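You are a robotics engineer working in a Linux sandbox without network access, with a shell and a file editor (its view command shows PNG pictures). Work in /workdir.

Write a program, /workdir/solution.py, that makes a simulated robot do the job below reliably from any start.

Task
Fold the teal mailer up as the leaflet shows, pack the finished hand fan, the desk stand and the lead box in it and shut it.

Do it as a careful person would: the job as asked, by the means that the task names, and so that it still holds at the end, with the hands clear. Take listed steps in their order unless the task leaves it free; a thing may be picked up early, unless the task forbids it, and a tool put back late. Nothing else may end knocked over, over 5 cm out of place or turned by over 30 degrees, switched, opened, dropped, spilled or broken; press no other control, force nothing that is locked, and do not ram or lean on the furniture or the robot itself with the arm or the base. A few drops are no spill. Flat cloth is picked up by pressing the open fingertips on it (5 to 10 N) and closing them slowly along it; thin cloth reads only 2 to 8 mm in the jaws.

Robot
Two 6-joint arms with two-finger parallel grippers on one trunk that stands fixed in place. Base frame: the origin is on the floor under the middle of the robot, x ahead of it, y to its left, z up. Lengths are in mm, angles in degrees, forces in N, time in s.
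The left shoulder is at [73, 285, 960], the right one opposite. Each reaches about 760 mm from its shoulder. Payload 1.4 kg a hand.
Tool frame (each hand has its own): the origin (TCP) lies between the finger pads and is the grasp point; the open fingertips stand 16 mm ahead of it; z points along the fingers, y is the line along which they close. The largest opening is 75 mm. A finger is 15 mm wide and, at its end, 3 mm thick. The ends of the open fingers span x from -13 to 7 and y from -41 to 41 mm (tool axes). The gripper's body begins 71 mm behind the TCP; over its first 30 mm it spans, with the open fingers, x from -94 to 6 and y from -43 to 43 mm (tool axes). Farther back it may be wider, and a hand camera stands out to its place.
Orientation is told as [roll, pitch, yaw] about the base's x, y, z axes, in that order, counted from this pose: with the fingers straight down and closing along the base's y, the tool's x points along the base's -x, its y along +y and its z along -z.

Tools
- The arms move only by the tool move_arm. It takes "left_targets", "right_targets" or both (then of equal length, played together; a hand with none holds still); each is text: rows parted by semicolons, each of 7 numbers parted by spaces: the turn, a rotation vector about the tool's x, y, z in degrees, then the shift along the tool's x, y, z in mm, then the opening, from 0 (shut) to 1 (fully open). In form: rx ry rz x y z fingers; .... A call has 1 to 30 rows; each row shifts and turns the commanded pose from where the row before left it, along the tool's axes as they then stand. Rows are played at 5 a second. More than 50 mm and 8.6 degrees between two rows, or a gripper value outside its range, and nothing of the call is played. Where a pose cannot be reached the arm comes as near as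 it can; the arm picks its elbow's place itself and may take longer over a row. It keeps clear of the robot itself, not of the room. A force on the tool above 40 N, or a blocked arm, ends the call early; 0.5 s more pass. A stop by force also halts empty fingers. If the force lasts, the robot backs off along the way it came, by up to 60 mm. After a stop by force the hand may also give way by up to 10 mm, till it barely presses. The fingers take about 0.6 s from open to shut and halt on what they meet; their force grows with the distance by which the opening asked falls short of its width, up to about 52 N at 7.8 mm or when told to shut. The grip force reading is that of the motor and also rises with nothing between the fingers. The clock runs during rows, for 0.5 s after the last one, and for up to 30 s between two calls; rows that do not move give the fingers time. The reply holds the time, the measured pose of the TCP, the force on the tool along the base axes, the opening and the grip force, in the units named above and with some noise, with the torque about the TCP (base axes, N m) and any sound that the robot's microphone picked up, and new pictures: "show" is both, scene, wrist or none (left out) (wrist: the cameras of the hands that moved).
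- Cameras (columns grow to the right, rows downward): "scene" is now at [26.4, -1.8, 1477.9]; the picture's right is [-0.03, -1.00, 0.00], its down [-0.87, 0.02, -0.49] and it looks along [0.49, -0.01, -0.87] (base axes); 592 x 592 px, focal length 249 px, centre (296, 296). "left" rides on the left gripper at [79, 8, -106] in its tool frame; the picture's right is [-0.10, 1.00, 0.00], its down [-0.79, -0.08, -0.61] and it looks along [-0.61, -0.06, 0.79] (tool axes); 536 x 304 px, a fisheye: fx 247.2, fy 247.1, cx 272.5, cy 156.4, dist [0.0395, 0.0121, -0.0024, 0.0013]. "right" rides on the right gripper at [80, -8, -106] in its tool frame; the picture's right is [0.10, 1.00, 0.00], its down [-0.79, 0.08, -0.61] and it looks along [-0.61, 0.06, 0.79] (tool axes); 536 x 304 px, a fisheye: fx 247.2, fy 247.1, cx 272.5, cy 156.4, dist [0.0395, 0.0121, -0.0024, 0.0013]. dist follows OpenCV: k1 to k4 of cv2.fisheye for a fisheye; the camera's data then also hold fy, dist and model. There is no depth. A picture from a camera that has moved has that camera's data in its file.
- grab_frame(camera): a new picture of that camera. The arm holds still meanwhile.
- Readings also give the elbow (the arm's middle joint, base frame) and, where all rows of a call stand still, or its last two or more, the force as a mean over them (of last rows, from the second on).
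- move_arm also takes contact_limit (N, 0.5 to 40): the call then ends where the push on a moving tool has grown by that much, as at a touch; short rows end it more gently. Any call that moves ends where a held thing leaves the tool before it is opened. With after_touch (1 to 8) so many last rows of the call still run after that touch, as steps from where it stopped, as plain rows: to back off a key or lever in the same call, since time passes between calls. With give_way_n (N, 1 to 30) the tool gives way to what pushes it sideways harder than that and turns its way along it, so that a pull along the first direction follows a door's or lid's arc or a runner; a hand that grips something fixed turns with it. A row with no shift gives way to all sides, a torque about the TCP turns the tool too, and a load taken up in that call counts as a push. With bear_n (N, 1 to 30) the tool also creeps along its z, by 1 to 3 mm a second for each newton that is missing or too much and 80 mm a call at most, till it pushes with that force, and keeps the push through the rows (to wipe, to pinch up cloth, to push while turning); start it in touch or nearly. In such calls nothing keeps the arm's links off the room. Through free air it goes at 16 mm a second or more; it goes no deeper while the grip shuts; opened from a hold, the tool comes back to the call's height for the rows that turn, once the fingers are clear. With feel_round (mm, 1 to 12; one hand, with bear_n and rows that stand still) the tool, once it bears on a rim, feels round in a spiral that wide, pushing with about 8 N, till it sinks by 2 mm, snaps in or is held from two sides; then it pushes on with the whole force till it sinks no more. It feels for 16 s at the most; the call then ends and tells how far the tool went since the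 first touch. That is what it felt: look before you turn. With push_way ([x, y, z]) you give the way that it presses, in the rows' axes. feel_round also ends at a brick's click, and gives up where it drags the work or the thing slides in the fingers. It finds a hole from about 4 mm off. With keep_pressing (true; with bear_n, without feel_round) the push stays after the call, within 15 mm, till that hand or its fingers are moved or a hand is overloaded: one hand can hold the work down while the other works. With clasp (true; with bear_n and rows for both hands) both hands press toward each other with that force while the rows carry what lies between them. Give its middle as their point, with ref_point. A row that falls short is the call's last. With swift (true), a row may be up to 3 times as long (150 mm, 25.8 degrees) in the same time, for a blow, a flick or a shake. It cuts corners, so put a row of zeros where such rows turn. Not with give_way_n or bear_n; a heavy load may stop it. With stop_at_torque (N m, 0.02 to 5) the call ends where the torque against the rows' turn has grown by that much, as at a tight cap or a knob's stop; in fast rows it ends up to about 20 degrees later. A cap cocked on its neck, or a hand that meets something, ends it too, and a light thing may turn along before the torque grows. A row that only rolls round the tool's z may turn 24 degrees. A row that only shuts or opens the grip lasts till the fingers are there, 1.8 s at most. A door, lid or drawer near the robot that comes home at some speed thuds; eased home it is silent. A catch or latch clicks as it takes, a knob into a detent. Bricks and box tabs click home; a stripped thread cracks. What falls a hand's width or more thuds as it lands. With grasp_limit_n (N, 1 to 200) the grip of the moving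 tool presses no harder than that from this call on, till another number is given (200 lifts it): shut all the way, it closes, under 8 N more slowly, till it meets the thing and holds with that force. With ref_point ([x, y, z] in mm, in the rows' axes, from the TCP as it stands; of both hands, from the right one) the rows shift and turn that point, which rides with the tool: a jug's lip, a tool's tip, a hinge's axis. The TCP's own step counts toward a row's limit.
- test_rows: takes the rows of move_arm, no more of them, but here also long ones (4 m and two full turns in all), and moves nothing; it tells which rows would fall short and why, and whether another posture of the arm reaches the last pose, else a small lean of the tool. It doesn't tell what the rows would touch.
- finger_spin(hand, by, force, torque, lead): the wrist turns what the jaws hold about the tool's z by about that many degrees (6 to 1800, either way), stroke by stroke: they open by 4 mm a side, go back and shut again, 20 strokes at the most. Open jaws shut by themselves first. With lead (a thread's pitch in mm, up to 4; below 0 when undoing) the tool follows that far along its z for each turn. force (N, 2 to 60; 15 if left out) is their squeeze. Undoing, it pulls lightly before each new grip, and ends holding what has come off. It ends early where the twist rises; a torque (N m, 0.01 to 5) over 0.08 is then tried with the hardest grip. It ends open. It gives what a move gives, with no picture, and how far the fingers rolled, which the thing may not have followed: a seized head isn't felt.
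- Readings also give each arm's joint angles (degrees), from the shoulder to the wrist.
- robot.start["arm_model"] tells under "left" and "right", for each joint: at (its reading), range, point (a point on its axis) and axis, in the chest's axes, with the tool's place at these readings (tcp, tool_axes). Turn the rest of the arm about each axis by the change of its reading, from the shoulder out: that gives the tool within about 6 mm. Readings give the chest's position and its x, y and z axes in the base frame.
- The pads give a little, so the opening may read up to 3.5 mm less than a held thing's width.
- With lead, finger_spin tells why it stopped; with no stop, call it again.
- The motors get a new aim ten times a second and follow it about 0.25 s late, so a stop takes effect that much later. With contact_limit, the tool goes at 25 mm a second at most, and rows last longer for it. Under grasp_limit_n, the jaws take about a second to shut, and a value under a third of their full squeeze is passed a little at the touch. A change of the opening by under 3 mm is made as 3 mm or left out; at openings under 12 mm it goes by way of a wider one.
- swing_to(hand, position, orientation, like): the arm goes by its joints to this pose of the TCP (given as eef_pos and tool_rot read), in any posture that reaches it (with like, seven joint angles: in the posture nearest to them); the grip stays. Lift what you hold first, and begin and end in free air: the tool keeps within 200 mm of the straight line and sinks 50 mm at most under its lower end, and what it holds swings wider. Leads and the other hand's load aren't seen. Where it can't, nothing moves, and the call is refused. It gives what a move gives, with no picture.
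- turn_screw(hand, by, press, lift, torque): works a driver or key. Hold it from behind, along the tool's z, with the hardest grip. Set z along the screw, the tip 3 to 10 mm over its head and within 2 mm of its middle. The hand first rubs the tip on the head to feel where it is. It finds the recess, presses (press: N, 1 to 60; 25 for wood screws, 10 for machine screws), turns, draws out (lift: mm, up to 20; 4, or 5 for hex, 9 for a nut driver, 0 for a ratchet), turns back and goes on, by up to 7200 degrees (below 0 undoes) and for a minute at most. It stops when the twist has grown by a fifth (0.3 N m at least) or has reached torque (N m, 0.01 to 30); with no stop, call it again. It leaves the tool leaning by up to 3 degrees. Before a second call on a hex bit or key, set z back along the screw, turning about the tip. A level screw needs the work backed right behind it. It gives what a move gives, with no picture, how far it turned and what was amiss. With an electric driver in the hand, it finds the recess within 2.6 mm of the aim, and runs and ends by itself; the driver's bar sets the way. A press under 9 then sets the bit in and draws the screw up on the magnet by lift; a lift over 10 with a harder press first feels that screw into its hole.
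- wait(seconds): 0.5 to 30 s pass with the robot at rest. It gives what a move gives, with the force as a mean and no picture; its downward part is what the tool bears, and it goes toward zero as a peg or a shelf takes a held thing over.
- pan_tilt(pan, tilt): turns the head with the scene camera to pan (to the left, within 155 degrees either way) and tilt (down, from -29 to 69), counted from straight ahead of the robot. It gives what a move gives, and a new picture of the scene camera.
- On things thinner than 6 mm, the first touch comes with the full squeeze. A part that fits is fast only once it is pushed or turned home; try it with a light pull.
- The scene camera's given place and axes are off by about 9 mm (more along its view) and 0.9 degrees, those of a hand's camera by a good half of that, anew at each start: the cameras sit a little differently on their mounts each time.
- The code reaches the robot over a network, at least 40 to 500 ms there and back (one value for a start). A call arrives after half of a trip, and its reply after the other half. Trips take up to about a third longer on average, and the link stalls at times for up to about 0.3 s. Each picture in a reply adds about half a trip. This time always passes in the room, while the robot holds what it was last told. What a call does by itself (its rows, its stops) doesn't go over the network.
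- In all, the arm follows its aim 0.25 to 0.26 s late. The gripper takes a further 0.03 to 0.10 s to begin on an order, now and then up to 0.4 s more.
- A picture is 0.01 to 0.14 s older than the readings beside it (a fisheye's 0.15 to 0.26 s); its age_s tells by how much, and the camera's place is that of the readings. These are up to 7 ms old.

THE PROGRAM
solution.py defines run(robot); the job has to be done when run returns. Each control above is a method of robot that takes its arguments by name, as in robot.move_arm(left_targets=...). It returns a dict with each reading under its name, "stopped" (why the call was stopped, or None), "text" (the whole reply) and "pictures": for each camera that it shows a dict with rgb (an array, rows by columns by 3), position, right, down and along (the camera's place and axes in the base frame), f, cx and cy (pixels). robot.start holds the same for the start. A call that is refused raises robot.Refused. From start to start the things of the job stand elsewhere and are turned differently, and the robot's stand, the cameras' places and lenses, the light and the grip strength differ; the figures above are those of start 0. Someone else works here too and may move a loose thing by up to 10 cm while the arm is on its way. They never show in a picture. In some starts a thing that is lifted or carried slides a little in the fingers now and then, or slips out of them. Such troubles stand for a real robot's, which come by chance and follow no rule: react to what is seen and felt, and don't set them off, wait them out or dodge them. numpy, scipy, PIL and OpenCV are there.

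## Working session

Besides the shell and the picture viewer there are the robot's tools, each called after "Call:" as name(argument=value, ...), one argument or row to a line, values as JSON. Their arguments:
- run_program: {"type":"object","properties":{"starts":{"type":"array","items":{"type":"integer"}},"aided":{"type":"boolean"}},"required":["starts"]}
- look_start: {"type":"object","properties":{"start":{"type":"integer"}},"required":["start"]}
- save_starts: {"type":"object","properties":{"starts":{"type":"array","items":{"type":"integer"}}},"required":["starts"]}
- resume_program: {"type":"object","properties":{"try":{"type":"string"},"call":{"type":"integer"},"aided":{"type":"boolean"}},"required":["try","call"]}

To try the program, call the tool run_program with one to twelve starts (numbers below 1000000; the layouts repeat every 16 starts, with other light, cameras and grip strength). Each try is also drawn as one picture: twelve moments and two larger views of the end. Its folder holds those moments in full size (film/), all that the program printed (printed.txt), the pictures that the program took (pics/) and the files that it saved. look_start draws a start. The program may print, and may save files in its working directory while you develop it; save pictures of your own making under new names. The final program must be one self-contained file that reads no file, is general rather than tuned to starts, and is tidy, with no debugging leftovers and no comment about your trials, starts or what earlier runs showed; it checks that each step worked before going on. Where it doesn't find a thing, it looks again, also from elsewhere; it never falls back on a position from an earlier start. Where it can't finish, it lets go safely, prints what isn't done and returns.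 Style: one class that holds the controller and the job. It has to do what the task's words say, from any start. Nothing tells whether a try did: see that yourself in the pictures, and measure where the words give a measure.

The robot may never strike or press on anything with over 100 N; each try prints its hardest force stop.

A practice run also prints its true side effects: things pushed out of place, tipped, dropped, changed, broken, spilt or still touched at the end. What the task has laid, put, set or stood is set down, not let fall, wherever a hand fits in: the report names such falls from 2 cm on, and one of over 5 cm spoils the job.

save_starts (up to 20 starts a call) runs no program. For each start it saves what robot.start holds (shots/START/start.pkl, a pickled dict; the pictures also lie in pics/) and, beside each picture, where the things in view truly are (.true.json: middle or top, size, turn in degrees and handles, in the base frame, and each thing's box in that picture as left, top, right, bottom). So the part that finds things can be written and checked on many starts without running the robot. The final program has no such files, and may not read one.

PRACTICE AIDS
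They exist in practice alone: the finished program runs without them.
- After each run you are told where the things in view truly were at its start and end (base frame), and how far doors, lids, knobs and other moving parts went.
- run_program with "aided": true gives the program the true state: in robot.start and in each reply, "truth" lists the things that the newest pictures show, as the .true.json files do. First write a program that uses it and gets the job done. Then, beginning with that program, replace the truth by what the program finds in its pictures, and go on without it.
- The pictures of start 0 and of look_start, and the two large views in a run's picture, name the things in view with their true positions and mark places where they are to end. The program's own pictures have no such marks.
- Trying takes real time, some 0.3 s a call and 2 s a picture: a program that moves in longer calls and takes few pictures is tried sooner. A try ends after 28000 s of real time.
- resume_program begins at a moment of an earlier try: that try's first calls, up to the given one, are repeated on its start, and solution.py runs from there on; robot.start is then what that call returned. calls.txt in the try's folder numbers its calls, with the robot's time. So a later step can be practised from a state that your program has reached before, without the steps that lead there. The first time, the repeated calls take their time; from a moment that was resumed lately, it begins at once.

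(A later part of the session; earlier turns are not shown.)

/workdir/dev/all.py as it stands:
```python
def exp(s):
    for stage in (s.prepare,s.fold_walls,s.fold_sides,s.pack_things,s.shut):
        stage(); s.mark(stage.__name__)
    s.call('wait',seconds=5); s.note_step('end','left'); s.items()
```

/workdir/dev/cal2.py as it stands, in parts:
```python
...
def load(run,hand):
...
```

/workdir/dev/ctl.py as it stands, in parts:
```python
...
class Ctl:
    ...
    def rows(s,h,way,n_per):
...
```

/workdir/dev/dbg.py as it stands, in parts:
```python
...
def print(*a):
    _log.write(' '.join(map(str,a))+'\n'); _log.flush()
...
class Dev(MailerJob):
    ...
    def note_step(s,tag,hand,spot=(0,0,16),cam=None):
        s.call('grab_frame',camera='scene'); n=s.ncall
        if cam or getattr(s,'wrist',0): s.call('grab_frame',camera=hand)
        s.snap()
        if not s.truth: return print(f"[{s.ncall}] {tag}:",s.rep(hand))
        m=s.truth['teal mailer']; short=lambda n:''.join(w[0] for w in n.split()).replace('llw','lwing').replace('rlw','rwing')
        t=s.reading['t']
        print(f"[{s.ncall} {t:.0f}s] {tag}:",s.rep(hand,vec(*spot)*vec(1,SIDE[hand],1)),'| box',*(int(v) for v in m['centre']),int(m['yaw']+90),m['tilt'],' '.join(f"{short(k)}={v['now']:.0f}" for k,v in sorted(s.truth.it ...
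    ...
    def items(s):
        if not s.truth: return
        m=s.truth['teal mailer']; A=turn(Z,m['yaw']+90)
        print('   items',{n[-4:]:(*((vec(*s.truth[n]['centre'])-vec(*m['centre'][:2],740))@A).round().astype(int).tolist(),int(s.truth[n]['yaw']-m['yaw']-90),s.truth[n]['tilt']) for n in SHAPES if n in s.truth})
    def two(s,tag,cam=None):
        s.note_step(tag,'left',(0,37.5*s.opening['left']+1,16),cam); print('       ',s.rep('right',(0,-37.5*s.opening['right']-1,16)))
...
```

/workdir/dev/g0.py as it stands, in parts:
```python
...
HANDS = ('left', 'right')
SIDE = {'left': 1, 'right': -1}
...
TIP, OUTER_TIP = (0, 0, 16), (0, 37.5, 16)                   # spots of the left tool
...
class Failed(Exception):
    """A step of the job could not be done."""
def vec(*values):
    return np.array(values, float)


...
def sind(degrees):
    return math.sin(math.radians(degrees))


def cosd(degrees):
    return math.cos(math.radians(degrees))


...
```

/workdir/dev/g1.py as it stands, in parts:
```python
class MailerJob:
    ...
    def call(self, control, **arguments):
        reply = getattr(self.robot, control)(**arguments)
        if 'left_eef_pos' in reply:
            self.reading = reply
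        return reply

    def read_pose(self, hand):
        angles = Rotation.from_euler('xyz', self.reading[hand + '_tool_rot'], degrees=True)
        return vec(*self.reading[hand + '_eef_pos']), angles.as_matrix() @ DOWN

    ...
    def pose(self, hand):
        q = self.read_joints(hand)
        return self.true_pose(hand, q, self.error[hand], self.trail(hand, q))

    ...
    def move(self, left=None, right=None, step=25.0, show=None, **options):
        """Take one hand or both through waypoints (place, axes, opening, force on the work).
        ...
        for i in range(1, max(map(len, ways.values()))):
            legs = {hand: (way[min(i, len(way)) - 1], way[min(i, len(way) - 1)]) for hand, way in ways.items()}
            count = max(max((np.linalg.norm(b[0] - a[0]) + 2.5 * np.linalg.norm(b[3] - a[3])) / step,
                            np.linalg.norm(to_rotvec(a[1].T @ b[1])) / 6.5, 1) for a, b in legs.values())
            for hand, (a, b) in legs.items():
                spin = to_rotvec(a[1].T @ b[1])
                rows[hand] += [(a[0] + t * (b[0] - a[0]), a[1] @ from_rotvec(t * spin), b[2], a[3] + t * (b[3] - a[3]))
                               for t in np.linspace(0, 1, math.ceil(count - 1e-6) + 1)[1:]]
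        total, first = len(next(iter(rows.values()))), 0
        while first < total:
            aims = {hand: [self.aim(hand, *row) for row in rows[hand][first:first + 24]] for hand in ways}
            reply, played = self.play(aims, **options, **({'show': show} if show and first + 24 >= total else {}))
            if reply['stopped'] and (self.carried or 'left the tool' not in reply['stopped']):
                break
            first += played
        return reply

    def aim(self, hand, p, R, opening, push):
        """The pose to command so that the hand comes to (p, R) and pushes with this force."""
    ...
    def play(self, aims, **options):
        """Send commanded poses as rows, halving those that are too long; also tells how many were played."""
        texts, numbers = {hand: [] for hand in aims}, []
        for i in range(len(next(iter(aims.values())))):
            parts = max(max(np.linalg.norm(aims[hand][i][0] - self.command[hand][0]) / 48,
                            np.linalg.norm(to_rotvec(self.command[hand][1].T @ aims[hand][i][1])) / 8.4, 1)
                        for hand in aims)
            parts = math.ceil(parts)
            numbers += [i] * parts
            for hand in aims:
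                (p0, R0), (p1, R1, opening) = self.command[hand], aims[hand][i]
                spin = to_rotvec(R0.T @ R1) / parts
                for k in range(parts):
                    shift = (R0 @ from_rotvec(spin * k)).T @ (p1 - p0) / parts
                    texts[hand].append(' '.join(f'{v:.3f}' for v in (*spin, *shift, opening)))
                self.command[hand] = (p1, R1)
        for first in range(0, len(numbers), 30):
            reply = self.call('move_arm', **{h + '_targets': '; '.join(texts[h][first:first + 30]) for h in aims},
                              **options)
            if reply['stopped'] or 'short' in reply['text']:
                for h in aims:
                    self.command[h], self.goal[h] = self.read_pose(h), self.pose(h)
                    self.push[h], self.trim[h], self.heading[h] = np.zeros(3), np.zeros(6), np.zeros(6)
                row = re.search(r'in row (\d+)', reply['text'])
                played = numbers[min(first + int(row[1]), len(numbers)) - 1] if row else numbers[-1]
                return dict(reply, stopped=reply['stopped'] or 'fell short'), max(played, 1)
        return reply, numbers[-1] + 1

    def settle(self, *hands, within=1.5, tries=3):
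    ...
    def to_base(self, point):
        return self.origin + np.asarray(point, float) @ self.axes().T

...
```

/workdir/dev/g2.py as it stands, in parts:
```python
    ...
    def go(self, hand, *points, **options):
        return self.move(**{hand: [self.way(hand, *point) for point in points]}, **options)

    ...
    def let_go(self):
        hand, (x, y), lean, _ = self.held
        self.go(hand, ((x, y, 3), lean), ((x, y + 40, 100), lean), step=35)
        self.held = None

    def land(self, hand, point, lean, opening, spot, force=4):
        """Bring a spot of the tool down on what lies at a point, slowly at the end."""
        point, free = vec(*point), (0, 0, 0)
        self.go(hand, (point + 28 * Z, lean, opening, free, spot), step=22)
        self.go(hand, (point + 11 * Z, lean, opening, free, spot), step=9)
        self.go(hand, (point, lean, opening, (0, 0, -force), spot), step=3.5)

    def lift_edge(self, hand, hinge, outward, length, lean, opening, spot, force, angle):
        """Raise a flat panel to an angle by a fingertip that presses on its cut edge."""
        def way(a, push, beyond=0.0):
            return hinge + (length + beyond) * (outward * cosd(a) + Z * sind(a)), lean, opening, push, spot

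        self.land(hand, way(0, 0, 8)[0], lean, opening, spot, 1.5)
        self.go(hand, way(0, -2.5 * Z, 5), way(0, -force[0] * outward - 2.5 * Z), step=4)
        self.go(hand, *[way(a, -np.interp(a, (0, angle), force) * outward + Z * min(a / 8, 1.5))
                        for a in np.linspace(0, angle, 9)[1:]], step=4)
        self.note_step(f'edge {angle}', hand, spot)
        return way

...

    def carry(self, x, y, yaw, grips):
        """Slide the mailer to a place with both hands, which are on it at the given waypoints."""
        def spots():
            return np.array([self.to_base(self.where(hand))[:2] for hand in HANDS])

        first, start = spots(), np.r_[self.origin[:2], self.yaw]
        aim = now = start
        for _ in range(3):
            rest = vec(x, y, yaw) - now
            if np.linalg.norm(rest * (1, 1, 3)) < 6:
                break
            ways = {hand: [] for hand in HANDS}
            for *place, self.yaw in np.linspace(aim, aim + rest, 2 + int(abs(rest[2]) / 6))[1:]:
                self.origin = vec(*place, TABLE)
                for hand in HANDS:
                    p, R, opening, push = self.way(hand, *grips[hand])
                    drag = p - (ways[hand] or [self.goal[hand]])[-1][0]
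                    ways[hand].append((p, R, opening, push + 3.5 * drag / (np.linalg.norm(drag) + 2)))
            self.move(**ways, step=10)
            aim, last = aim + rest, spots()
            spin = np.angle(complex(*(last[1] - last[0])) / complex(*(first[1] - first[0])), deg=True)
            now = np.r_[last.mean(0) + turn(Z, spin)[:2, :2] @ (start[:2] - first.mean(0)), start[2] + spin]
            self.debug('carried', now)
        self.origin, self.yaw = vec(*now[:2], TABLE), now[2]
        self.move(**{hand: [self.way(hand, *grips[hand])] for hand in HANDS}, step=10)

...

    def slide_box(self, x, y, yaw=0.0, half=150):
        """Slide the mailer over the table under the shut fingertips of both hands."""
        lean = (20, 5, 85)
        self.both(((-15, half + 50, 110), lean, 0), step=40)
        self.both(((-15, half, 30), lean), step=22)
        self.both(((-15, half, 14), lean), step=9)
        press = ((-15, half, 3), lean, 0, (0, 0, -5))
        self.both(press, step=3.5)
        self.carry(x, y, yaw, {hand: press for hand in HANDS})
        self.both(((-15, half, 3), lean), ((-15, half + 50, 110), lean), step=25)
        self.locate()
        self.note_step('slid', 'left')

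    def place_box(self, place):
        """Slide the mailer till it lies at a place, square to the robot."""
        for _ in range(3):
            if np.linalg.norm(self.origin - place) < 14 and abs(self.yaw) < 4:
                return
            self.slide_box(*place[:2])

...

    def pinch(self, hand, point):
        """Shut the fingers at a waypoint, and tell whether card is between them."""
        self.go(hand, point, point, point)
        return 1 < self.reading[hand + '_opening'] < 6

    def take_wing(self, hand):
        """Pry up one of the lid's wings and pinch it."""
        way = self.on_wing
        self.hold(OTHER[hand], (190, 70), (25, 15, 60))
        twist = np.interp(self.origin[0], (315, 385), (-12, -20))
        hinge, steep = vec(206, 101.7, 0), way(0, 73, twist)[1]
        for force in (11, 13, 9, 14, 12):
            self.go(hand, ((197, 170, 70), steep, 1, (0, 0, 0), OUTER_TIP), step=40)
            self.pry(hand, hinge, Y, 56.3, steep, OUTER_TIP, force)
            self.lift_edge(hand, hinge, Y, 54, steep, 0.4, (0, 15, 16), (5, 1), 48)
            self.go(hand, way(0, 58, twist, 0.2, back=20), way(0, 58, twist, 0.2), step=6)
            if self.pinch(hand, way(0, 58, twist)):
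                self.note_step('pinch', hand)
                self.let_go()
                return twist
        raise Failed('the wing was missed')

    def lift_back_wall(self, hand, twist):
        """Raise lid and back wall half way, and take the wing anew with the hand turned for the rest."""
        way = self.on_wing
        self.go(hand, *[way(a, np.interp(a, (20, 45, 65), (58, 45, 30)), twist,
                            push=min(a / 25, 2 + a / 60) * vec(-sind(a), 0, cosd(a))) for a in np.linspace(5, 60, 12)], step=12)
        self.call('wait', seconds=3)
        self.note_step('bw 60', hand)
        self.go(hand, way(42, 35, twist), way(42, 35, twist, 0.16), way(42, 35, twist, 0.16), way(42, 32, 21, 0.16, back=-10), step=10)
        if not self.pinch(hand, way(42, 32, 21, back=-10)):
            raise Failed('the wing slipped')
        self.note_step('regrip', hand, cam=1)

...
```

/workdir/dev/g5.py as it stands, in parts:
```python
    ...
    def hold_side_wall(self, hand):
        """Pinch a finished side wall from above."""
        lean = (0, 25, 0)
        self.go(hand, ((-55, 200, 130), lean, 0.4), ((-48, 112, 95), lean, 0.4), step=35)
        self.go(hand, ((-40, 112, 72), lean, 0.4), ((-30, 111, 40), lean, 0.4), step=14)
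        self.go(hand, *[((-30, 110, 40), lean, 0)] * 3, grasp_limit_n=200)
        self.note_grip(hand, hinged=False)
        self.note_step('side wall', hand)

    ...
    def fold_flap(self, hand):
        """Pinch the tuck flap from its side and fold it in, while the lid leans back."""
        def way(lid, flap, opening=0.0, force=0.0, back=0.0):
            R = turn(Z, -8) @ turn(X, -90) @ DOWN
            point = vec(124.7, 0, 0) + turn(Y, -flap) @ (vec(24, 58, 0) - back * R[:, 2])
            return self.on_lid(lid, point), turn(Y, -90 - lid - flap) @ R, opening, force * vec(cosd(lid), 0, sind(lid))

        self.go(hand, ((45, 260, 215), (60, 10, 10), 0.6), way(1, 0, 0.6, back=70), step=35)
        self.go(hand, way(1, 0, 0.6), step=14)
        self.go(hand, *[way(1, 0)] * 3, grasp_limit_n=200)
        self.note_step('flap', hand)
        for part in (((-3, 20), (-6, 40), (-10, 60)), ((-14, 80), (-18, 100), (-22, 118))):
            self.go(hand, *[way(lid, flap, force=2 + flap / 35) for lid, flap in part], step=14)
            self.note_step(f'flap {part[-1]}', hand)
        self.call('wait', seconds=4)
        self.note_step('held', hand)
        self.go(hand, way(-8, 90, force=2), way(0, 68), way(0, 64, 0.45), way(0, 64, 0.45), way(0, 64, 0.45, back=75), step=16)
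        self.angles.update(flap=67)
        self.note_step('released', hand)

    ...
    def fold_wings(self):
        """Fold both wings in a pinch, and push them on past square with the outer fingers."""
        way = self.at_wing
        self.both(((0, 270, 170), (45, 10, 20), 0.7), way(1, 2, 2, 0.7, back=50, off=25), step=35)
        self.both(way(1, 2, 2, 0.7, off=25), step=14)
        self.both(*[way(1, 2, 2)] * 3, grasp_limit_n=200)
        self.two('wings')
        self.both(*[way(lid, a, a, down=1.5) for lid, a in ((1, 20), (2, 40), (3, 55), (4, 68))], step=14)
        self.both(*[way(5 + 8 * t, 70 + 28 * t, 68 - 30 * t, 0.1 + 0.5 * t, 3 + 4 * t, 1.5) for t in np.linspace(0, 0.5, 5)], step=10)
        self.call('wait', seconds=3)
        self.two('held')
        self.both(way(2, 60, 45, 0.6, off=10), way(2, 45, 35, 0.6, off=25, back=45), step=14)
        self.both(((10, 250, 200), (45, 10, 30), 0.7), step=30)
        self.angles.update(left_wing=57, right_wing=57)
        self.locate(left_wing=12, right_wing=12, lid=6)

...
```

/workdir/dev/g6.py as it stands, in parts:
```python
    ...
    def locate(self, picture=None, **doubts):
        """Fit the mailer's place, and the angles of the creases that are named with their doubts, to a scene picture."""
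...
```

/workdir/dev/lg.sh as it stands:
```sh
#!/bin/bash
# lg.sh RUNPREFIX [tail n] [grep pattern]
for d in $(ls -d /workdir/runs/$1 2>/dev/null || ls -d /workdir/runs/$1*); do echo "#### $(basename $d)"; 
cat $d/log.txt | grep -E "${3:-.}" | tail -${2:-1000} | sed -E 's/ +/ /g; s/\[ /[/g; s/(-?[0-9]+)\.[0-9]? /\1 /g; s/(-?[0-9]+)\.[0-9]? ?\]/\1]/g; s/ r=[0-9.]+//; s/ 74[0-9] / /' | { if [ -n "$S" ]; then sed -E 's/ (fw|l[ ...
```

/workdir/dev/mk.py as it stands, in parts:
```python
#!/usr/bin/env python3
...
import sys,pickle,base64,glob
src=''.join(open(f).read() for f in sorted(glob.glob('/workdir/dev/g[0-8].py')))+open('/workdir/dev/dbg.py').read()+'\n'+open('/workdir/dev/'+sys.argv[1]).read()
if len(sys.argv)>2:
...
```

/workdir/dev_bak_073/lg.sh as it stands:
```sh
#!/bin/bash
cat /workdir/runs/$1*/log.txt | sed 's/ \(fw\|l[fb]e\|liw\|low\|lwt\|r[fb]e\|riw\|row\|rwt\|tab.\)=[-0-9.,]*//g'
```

View /workdir/view/a.png

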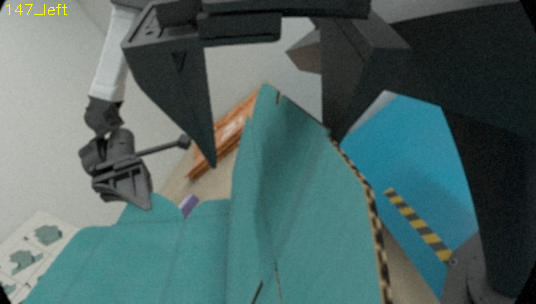

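```bash
cd /workdir; for s in 0 3 10 1 2 12 14; do S=1 W=130 dev/lg.sh 077_start$s 16 'edge|left:|pinch|  #'; done
```

```text
#### 077_start0
[140 272s] edge 28: l [214 144 33] e=[8 -7 6] F=[-0 7 1] o=75 | box 396 -55 1 0 lwing=26 
[143 276s] left: l [204 166 6] e=[-1 -2 -7] F=[4 -1 -0] o=75 | box 396 -55 1 0 lwing=9 
 # 145 stopped in row 2 (left hand): at 40 N ; 
[149 287s] edge 48: l [206 132 43] e=[0 -5 3] F=[-4 1 0] o=29 | box 393 -69 3 0 lwing=10 
[158 304s] edge 28: l [195 90 32] e=[-10 -61 6 ] F=[-1 1 -2] o=74 | box 391 -131 7 1 lwing=30 
[161 309s] left: l [202 166 5] e=[-4 -2 -8] F=[4 -0 -1] o=74 | box 392 -131 7 0 lwing=12 
[167 320s] edge 48: l [207 128 48] e=[1 -9 8] F=[-4 1 -0] o=29 | box 391 -132 7 0 lwing=12 
[176 336s] edge 28: l [201 99 39] e=[-4 -51 13 ] F=[-1 0 -0] o=75 | box 391 -131 7 0 lwing=12 
[179 340s] left: l [206 165 12] e=[0 -2 -1] F=[4 -0 -0] o=75 | box 391 -131 7 0 lwing=12 
[185 351s] edge 48: l [207 128 49] e=[1 -9 9 ] F=[-4 1 -0] o=30 | box 391 -131 7 0 lwing=14 
[194 368s] edge 28: l [191 85 31] e=[-14 -66 5] F=[-3 2 -1] o=74 | box 392 -133 7 0 lwing=35 
[197 373s] left: l [214 163 23] e=[8 -5 9] F=[4 -2 -0] o=74 | box 392 -133 7 0 lwing=16 
[203 384s] edge 48: l [208 128 49] e=[2 -9 9] F=[-4 2 0] o=29 | box 392 -133 7 0 lwing=16 
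[212 401s] edge 28: l [195 87 36] e=[-10 -64 10] F=[-2 -0 -0] o=75 | box 393 -133 7 0 lwing=16 
[215 405s] left: l [210 163 19] e=[4 -5 5] F=[5 -1 -0] o=75 | box 393 -133 7 0 lwing=16 
[221 417s] edge 48: l [205 128 47] e=[-0 -9 7] F=[-4 1 -0] o=30 | box 393 -133 7 0 lwing=16 
#### 077_start3
[119 188s] edge 28: r [204 -139 40] e=[-1 12 14] F=[-0 -5 0] o=74 | box 380 52 -3 0 rwing=42 
[122 192s] left: r [205 -166 15] e=[-1 1 1] F=[3 1 -0] o=74 | box 380 52 -3 0 rwing=18 
[128 203s] edge 48: r [202 -143 39] e=[-3 -5 -1 ] F=[-1 -1 -1] o=30 | box 380 52 -3 0 rwing=41 
[137 219s] edge 28: r [200 -107 42] e=[-5 44 16] F=[1 -1 -2] o=74 | box 380 52 -3 0 rwing=80 
[140 223s] left: r [204 -166 12] e=[-1 1 -1] F=[3 1 -0] o=74 | box 380 52 -3 0 rwing=44 
[146 233s] edge 48: r [205 -137 46] e=[-0 0 6] F=[-1 0 -0] o=30 | box 380 52 -3 0 rwing=38 
[155 249s] edge 28: r [196 -115 33] e=[-9 35 7] F=[0 -0 -2] o=74 | box 380 52 -3 0 rwing=67 
[158 253s] left: r [202 -167 10] e=[-3 1 -4] F=[2 0 -1] o=74 | box 380 52 -3 0 rwing=36 
[164 263s] edge 48: r [207 -135 48] e=[1 2 8] F=[-1 -0 -1] o=30 | box 380 52 -3 0 rwing=36 
[173 279s] edge 28: r [198 -97 41] e=[-7 54 15] F=[-0 -1 -1] o=74 | box 380 52 -3 0 rwing=96 
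[176 284s] left: r [204 -165 14] e=[-1 3 -0] F=[3 2 -0] o=74 | box 380 52 -3 0 rwing=54 
[182 294s] edge 48: r [207 -134 50] e=[1 3 10] F=[-0 -0 -1] o=30 | box 380 52 -3 0 rwing=41 
[191 310s] edge 28: r [187 -107 30] e=[-18 44 3] F=[-1 -1 -3] o=74 | box 380 52 -3 0 rwing=78 
[194 314s] left: r [202 -166 10] e=[-3 2 -3] F=[3 2 -0] o=74 | box 381 52 -3 0 rwing=41 
[200 326s] edge 48: r [204 -137 45] e=[-1 0 5 ] F=[-0 -1 -0] o=30 | box 381 52 -3 0 rwing=51 
#### 077_start10
[112 179s] edge 28: r [207 -84 73 ] e=[1 66 46] F=[-3 -2 0] o=74 | box 386 100 -3 0 rwing=30 
[115 183s] left: r [209 -156 21] e=[3 12 7] F=[3 2 -1 ] o=74 | box 386 100 -3 0 rwing=18 
[121 194s] edge 48: r [211 -124 57 ] e=[5 13 16] F=[-5 -3 0] o=29 | box 386 100 -3 0 rwing=30 
[130 210s] edge 28: r [202 -90 57] e=[-3 61 30] F=[-3 -4 -1 ] o=74 | box 386 100 -3 0 rwing=101 
[133 214s] left: r [208 -159 18] e=[2 8 4] F=[4 3 -1] o=74 | box 386 100 -3 0 rwing=56 
[139 226s] edge 48: r [211 -126 55] e=[5 11 15] F=[-5 -3 -0] o=29 | box 387 100 -3 0 rwing=47 
[148 241s] edge 28: r [200 -105 45] e=[-6 45 19] F=[-2 -2 -1] o=75 | box 387 100 -3 0 rwing=83 
[151 245s] left: r [208 -160 17] e=[2 7 3] F=[4 1 -0] o=75 | box 387 100 -3 0 rwing=45 
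[157 256s] edge 48: r [210 -127 56] e=[4 10 16] F=[-4 -2 -0] o=29 | box 387 100 -3 0 rwing=44 
[166 272s] edge 28: r [189 -100 28] e=[-16 50 1] F=[0 -3 -4] o=75 | box 387 100 750 -3 4 lwing=4 rwing=72 
[169 276s] left: r [211 -159 18 ] e=[5 9 3] F=[5 2 -0] o=75 | box 388 99 -3 0 rwing=42 
[175 286s] edge 48: r [211 -125 57] e=[5 12 17] F=[-5 -3 0] o=30 | box 388 99 -3 0 rwing=42 
[184 302s] edge 28: r [194 -100 40] e=[-12 51 14] F=[-2 -2 -2] o=75 | box 388 98 -3 0 rwing=90 
[187 306s] left: r [209 -160 16] e=[3 8 2] F=[5 2 -1] o=75 | box 388 98 -3 0 rwing=45 
[193 317s] edge 48: r [210 -126 53] e=[4 11 13] F=[-4 -3 -1 ] o=30 | box 388 98 -3 0 rwing=44 
#### 077_start1
[117 188s] edge 28: r [209 -137 43] e=[3 13 16] F=[-5 -7 3] o=74 | box 384 54 3 0 rwing=46 
[120 192s] left: r [204 -167 4] e=[-1 1 -9] F=[5 2 -0] o=74 | box 384 54 3 0 rwing=17 
[126 203s] edge 48: r [207 -140 40 ] e=[1 -2 -0] F=[-5 -3 -0] o=29 | box 384 54 3 0 rwing=46 
[129 208s] pinch: r [213 -118 26] e=[7 -3 3] F=[-3 -2 3] o=2 | box 384 54 3 0 rwing=57 
#### 077_start2
[105 189s] edge 28: l [207 145 35] e=[1 -6 8] F=[-0 6 0] o=75 | box 331 -42 3 0 lwing=33 
[108 193s] left: l [207 166 13] e=[1 -2 -0] F=[3 -1 0] o=75 | box 331 -42 3 0 lwing=11 
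[114 205s] edge 48: l [206 142 37] e=[0 4 -2] F=[-0 2 -2] o=30 | box 331 -42 3 0 lwing=42 
[117 210s] pinch: l [210 120 29] e=[5 5 7] F=[-4 5 6] o=2 | box 332 -41 2 0 lwing=57 
#### 077_start12
[91 147s] edge 28: l [205 142 34] e=[-0 -8 8] F=[-2 7 -0] o=75 | box 384 -46 3 0 lwing=34 
[94 151s] left: l [204 167 11] e=[-1 -0 -2] F=[2 -1 -1 ] o=75 | box 384 -46 3 0 lwing=14 
[100 161s] edge 48: l [204 141 39] e=[-1 4 -0] F=[-0 0 -3] o=29 | box 384 -46 3 0 lwing=42 
[103 165s] pinch: l [211 117 24] e=[5 2 2] F=[-2 4 4] o=2 | box 385 -45 3 0 lwing=57 
#### 077_start14
 # 80 left hand out of reach, row 10 (row 10: the arm would meet the robot's body; short by 9 mm and 2 degrees)
 # 81 left hand out of reach, row 1 (row 1: the arm would meet the robot's body; short by 24 mm and 3 degrees)
 # 82 left hand out of reach, row 1 (row 1: the arm would meet the robot's body; short by 12 mm and 1 degrees)
 # 83 left hand out of reach, row 1 (row 1: the arm would meet the robot's body; short by 8 mm and 0 degrees)
 # 84 left hand out of reach, row 1 (row 1: the arm would meet the robot's body; short by 14 mm and 1 degrees)
 # 85 left hand out of reach, row 1 (row 1: the arm would meet the robot's body; short by 17 mm and 4 degrees)
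 # 87 right hand out of reach, row 18 (row 18: the arm would meet the robot's body; short by 6 mm and 2 degrees)
 # 94 stopped in row 2 (left hand): at 47 N ; 
[124 209s] edge 28: l [206 151 19] e=[0 -0 -7] F=[1 8 -2] o=75 | box 333 -47 4 0 lwing=15 
[127 213s] left: l [201 164 4 ] e=[-4 -4 -10] F=[3 -2 0] o=74 | box 333 -47 4 0 lwing=2 
[133 224s] edge 48: l [203 151 24] e=[-2 13 -15] F=[0 3 -2] o=29 | box 333 -47 4 0 lwing=23 
[142 241s] edge 28: l [204 140 27] e=[-1 -10 1] F=[0 7 0] o=75 | box 335 -46 3 0 lwing=35 
[145 246s] left: l [202 162 4] e=[-3 -5 -10 ] F=[3 -2 -0] o=74 | box 335 -46 3 0 lwing=34 
[151 256s] edge 48: l [200 136 32] e=[-5 -1 -8 ] F=[-0 1 -2] o=30 | box 335 -46 3 0 lwing=46 
[154 261s] pinch: l [206 112 17] e=[1 -2 -4] F=[-3 3 3] o=2 | box 335 -46 3 0 lwing=57 
```

```bash
cd /workdir; python3 dev/rr.py 077_start3 126 131 right o; python3 dev/rr.py 077_start10 108 124 right o;  python3 dev/rr.py 077_start0 141 152 left,right o; python3 dev/rr.py 077_start14 76 96 left
```

```text
126 198 r[204.0 -149.9 1.0] e[-2 6 1] ff[0 5 -2] F[-3 -4 3] o30 | 380 52 -3 rlw=15
127 203 r[202.7 -143.5 39.2] e[-3 -6 -1] ff[0 1 2] F[-2 -2 -2] o30 | 380 52 -3 rlw=41
129 205 r[214.2 -122.4 18.0] e[8 -1 -1] ff[0 0 0] F[-4 -1 2] o15 | 380 52 -3 rlw=19
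130 206 r[217.0 -114.8 23.3] e[11 -0 1] ff[0 0 0] F[-3 -1 0] o0 | 380 52 -3 rlw=19
131 208 r[202.9 -169.2 74.4] e[6 1 4] ff[0 0 0] F[-0 0 -1] o75 | 380 52 -3 rlw=15
108 170 r[214.0 -163.2 13.4] e[8 3 2] ff[0 0 0] F[0 2 1] o75 | 386 100 -3 
109 172 r[212.8 -164.1 2.0] e[7 2 2] ff[0 0 -2] F[-1 -0 5] o74 | 386 100 -3 
110 175 r[208.3 -149.3 3.3] e[2 9 3] ff[-0 11 -2] F[-1 -10 1] o75 | 386 100 -3 
111 179 r[207.2 -84.8 73.1] e[1 66 47] ff[0 8 2] F[-4 -2 0] o75 | 386 100 -3 rlw=30
113 181 r[207.3 -84.8 73.1] e[1 66 47] ff[0 8 2] F[-4 -2 0] o75 | 386 100 -3 rlw=30
114 183 r[216.7 -154.0 24.0] e[11 14 10] ff[0 0 0] F[4 2 -1] o74 | 386 100 -3 rlw=18
116 184 r[216.5 -169.6 31.4] e[10 7 7] ff[0 0 0] F[3 1 -1] o57 | 386 100 -3 rlw=22
117 186 r[214.1 -158.9 11.6] e[8 6 1] ff[0 0 0] F[2 0 1] o33 | 386 100 -3 rlw=22
118 188 r[212.3 -158.1 2.5] e[6 6 2] ff[0 0 -2] F[-2 0 4] o30 | 386 100 -3 rlw=15
119 190 r[204.4 -145.4 3.0] e[-2 10 3] ff[0 5 -2] F[-4 -6 3] o30 | 386 100 -3 rlw=20
120 194 r[210.5 -125.0 55.1] e[5 13 15] ff[-0 1 2] F[-5 -3 0] o30 | 386 100 -3 rlw=30
122 196 r[216.7 -113.3 28.3] e[11 8 10] ff[0 0 0] F[-5 -2 1] o15 | 386 100 -3 rlw=30
123 198 r[218.4 -106.7 31.9] e[12 8 9] ff[0 0 0] F[-3 -1 1] o0 | 386 100 -3 rlw=30
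124 199 r[209.4 -159.0 85.6] e[12 11 16] ff[0 0 0] F[-0 0 -2] o75 | 386 100 -3 rlw=22
141 274 l[206.9 145.6 29.2] e[1 -6 3] ff[0 -8 2] F[-1 9 1] o75 r[188.5 -72.7 3.3] e[-1 -3 0] ff[0 0 -11] F[-4 -2 18] o0 | 396 -55 1 llw=26
142 276 l[204.8 166.0 6.4] e[-1 -2 -8] ff[0 0 0] F[5 -2 -1] o75 r[188.5 -72.5 3.3] e[-1 -3 0] ff[0 0 -11] F[-5 -3 18] o0 | 396 -55 1 llw=9
144 277 l[209.5 172.4 18.1] e[3 -1 -7] ff[0 0 0] F[5 -2 -2] o51 r[188.5 -72.5 3.3] e[-1 -3 0] ff[0 0 -11] F[-5 -3 18] o0 | 396 -55 1 llw=9
145 279 l[200.7 164.6 4.5] e[-5 1 -6] ff[0 0 0] F[-2 0 4] o30 r[190.1 -71.9 6.6] e[0 -2 4] ff[0 0 -11] F[-1 -0 4] o0 | 396 -55 1 llw=9
146 280 l[201.7 163.4 3.7] e[-4 -0 4] ff[0 0 -2] F[-10 3 6] o30 r[190.2 -72.0 7.4] e[0 -2 4] ff[0 0 -11] F[0 0 2] o0 | 396 -55 1 llw=9
147 282 l[200.6 160.5 4.0] e[-5 5 4] ff[-0 -5 -2] F[-5 7 8] o30 r[190.2 -72.0 7.4] e[0 -2 4] ff[0 0 -11] F[-1 0 1] o0 | 396 -55 1 llw=9
148 287 l[199.5 132.9 39.5] e[-6 -5 -1] ff[-0 -1 2] F[-4 1 0] o30 r[191.2 -74.1 7.8] e[1 -4 5] ff[0 0 -11] F[0 -1 1] o0 | 393 -69 3 llw=10
150 289 l[198.2 123.4 12.0] e[-8 2 -7] ff[0 0 0] F[-6 2 0] o15 r[191.1 -74.1 7.7] e[1 -4 5] ff[0 0 -11] F[-1 0 1] o0 | 393 -69 3 llw=6
151 291 l[199.1 117.1 15.5] e[-7 2 -7] ff[0 0 0] F[-5 2 1] o0 r[191.1 -74.0 7.6] e[1 -4 5] ff[0 0 -11] F[-0 -0 0] o0 | 393 -69 3 llw=6
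152 293 l[189.7 171.4 56.1] e[-7 1 -14] ff[0 0 0] F[2 0 1] o75 r[191.0 -74.0 7.6] e[1 -4 5] ff[0 0 -11] F[-0 0 -0] o0 | 398 -64 5 llw=6
77 125 l[380.1 230.2 154.9] e[6 -6 1] ff[0 0 0] F[1 -1 -0] o74 | 298 -44 28 
78 129 l[165.4 447.9 202.2] e[-3 1 -2] ff[0 0 0] F[2 1 0] o74 | 298 -44 28 
80 133 l[87.0 325.6 158.2] e[102 126 48] ff[0 0 0] F[2 -0 1] o0 | 298 -44 28 
81 134 l[87.2 325.6 158.1] e[102 176 128] ff[0 0 0] F[2 -1 1] o0 | 298 -44 28 
82 135 l[87.0 325.5 158.0] e[88 150 123] ff[0 0 0] F[2 -0 -0] o0 | 298 -44 28 
83 136 l[86.9 325.6 157.9] e[35 53 48] ff[0 0 -2] F[1 -0 0] o0 | 298 -44 28 
84 137 l[-110.0 329.6 157.3] e[-9 173 137] ff[0 -2 -6] F[2 0 1] o0 | 298 -44 28 
85 138 l[-284.7 227.9 157.2] e[-154 88 128] ff[2 -1 -6] F[0 1 1] o0 | 298 -44 28 
86 144 l[-184.1 87.6 50.7] e[13 0 -7] ff[2 1 -4] F[-2 -1 1] o0 | 298 -44 28 
87 149 l[-66.8 126.5 3.8] e[-45 -21 1] ff[3 1 -5] F[-6 -2 8] o0 | 312 -44 22 
88 151 l[40.6 183.2 4.1] e[56 33 1] ff[0 0 -5] F[2 7 10] o0 | 312 -44 22 
89 153 l[-6.8 199.3 87.5] e[8 -1 -22] ff[0 0 0] F[-0 1 -1] o0 | 310 -48 24 
92 156 l[0.6 198.4 78.0] e[16 -2 -32] ff[0 0 0] F[1 0 1] o0 | 310 -48 24 
93 158 l[-4.7 153.8 6.9] e[10 4 -23] ff[0 0 0] F[-4 6 15] o0 | 314 -52 23 
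94 159 l[-2.6 151.9 7.2] e[12 2 -7] ff[0 0 0] F[-2 1 6] o0 | 315 -53 23 
95 162 l[-4.7 151.2 5.6] e[10 1 3] ff[0 0 -5] F[2 3 15] o0 | 315 -53 23 
96 164 l[-45.7 158.0 4.3] e[-31 8 1] ff[3 -0 -5] F[-8 3 21] o0 | 313 -58 21 
```

```bash
cd /workdir; python3 - <<'E'
import pickle,glob,collections,re
c=collections.OrderedDict()
for f in sorted(glob.glob('/workdir/runs/0[4-7]*/rec.pkl')):
    for r in pickle.load(open(f,'rb'))['rec']:
        x=r['r']
        if x.get('stopped') or 'short' in x['text']:
            l=[l for l in x['text'].split('\n') if not l.startswith(('t:','left_','right_','chest','head','left joints','right joints'))]
            k=re.sub(r'[-\d.]+|left|right','#',str(x.get('stopped'))+' || '+' / '.join(l)); c[k]=c.get(k,0)+1
for k,v in c.items(): print(v,k[:420])
E
```

```text
4 stopped in row # (# hand): the held thing # the tool; the commanded pose is now the measured one || stopped in row # (# hand): the held thing # the tool; the commanded pose is now the measured one
5 stopped in row # (# hand): the force on the tool passed its limit at # N (the readings are from after the stop); the commanded pose is now the measured one || stops so far: #, the hardest at # N / stopped in row # (# hand): the force on the tool passed its limit at # N (the readings are from after the stop); the commanded pose is now the measured one
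55 None || # hand out of reach, approached as far as the arm can: row # (row #: the arm would meet the robot's body; short by # mm and # degrees)
```

```bash
cd /workdir; cat > dev/sub.py <<'E'
def sub(f,a,b,n=1):
    f='/workdir/dev/'+f; t=open(f).read(); assert a in t,(f,a); open(f,'w').write(t.replace(a,b) if n==0 else t.replace(a,b,n))
def cut(f,a,b,new):
    f='/workdir/dev/'+f; t=open(f).read(); i=t.index(a); j=t.index(b,i+1) if b else len(t); open(f,'w').write(t[:i]+new+t[j:])
E
python3 - <<'E'
exec(open('/workdir/dev/sub.py').read())
sub('g1.py',"""        total, first = len(next(iter(rows.values()))), 0
        while first < total:
""","""        total, first = len(next(iter(rows.values()))), 0
        for hand in ways:
            if not ways[hand][1][3].any():
                self.goal[hand] = self.pose(hand)
        while first < total:
""")
sub('g1.py',"""                    self.push[h], self.trim[h], self.heading[h] = np.zeros(3), np.zeros(6), np.zeros(6)
""","""                    self.push[h], self.trim[h], self.heading[h] = np.zeros(3), np.zeros(6), np.zeros(6)
                for h in set(HANDS) - set(aims) if reply['stopped'] else ():
                    self.command[h] = self.read_pose(h)
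                    if self.push[h].any():
                        self.play({h: [self.aim(h, *self.goal[h], self.opening[h], self.push[h] * t) for t in (0.3, 0.7, 1)]})
""")
cut('g2.py',"    def pinch(self","    def take_wing",'''    def pinch(self, point, *hands, widest=6):
        """Shut the fingers at a waypoint, and tell whether card is between them."""
        self.move(**{hand: [self.way(hand, *point)] * 4 for hand in hands}, grasp_limit_n=200)
        if min(self.reading[hand + '_grasp_force'] for hand in hands) < 15:
            self.call('wait', seconds=1)
        return all(1 < self.reading[hand + '_opening'] < widest for hand in hands)

''')
import re
for f in ('g2.py','g3.py'):
    t=open('/workdir/dev/'+f).read()
    t=re.sub(r"self\.pinch\(hand, (way\(.*\))\)(:?)\n",r"self.pinch(\1, hand)\2\n",t); open('/workdir/dev/'+f,'w').write(t)
cut('g2.py',"    def lift_edge(self","    def carry(self",'''    def pry_wing(self, hand, lean, force):
        """Bend a flat wing by a fingertip that presses on its cut edge, so that it stays a little off the table."""
        def way(a, push, beyond=0.0):
            return vec(206, 101.7, 0) + (56.3 + beyond) * vec(0, cosd(a), sind(a)), lean, 1, push, OUTER_TIP

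        self.land(hand, way(0, 0, 8)[0], lean, 1, OUTER_TIP, 1.5)
        self.go(hand, way(0, -2.5 * Z, 5), way(0, -force * Y - 2.5 * Z), step=4)
        self.go(hand, *[way(a, -force * (1 - a / 90) * Y + Z * min(a / 8, 1.5)) for a in np.linspace(0, 26, 9)[1:]], step=4)
        self.call('wait', seconds=1)
        self.note_step('pried', hand, OUTER_TIP)
        self.go(hand, way(22, -0.4 * force * Y), way(18, (0, 0, 0), 14), step=6)
        self.note_step('left', hand, OUTER_TIP)

    def scoop_wing(self, hand, lean):
        """Get the outer finger under a wing and raise it between the two."""
        def way(a, push, radius):
            return vec(206, 101.7, 0) + radius * vec(0, cosd(a), sind(a)), lean, 0.4, push, (0, 15, 16)

        self.land(hand, way(0, 0, 65)[0], lean, 0.4, (0, 15, 16), 1.5)
        self.go(hand, way(0, -2 * Z, 59), way(0, -5 * Y - 2 * Z, 54), step=4)
        self.go(hand, *[way(a, (a / 14 - 5) * Y + Z * min(a / 8, 1.5), 54 - a / 4.5) for a in np.linspace(0, 48, 9)[1:]], step=4)
        self.note_step('scooped', hand, (0, 15, 16))

''')
cut('g2.py',"        hinge, steep = vec(206","    def lift_back_wall",'''        steep = way(0, 73, twist)[1]
        for force in (10.5, 0, 12, 0, 9, 13):
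            self.go(hand, ((197, 170, 70), steep, 1, (0, 0, 0), OUTER_TIP), step=40)
            if force:
                self.pry_wing(hand, steep, force)
            self.scoop_wing(hand, steep)
            self.go(hand, way(0, 58, twist, 0.2, back=14), way(0, 58, twist, 0.2), step=6)
            if self.pinch(way(0, 58, twist), hand):
                self.note_step('pinch', hand)
                self.let_go()
                return twist
            self.go(hand, way(0, 58, twist, 0.4, back=40), step=15)
            self.locate()
        raise Failed('the wing was missed')

''')
cut('g2.py',"    def slide_box(self","    def place_box",'''    def slide_box(self, x, y):
        """Slide the mailer over the table under the shut fingertips of both hands."""
        def way(hand, out, height, force=0):
            return (along[hand], 150 + out, height), (20, 5, 85 - SIDE[hand] * yaw / 2), 0, -force * Z

        def both(*points, step):
            self.move(**{hand: [self.way(hand, *way(hand, *point)) for point in points] for hand in HANDS}, step=step)

        yaw, most = self.yaw, -15 if self.angles.get('back') else 105
        along = {hand: np.clip(305 - self.to_base((0, 150 * SIDE[hand], 0))[0], -15, most) for hand in HANDS}
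        both((50, 110), step=40)
        both((0, 32), step=22)
        both((0, 15), step=9)
        both((0, 3, 5), step=3.5)
        self.carry(x, y, 0, {hand: way(hand, 0, 3, 5) for hand in HANDS})
        both((0, 3), (50, 110), step=25)
        self.locate()
        self.note_step('slid', 'left')

''')
sub('g5.py',"self.go(hand, *[((-30, 110, 40), lean, 0)] * 3, grasp_limit_n=200)","self.pinch(((-30, 110, 40), lean, 0), hand, widest=13)")
sub('g5.py',"self.go(hand, *[way(1, 0)] * 3, grasp_limit_n=200)","self.pinch(way(1, 0), hand)")
sub('g5.py',"self.both(*[way(1, 2, 2)] * 3, grasp_limit_n=200)","self.pinch(way(1, 2, 2), *HANDS)")
E
grep -n "pinch(" dev/g*.py | cut -c1-140; python3 dev/mk.py all.py
```

```text
dev/g2.py:134:    def pinch(self, point, *hands, widest=6):
dev/g2.py:153:            if self.pinch(way(0, 58, twist), hand):
dev/g2.py:169:        if not self.pinch(way(42, 32, 21, back=-10), hand):
dev/g2.py:191:        if not self.pinch(way(wall), hand):
dev/g3.py:51:        if not self.pinch(way(bend, tilt=tilt, flat=0.4 * bend), hand):
dev/g3.py:100:        self.pinch(way(72, 6, 21), hand)
dev/g5.py:14:        self.pinch(((-30, 110, 40), lean, 0), hand, widest=13)
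dev/g5.py:32:        self.pinch(way(1, 0), hand)
dev/g5.py:55:        self.pinch(way(1, 2, 2), *HANDS)
```

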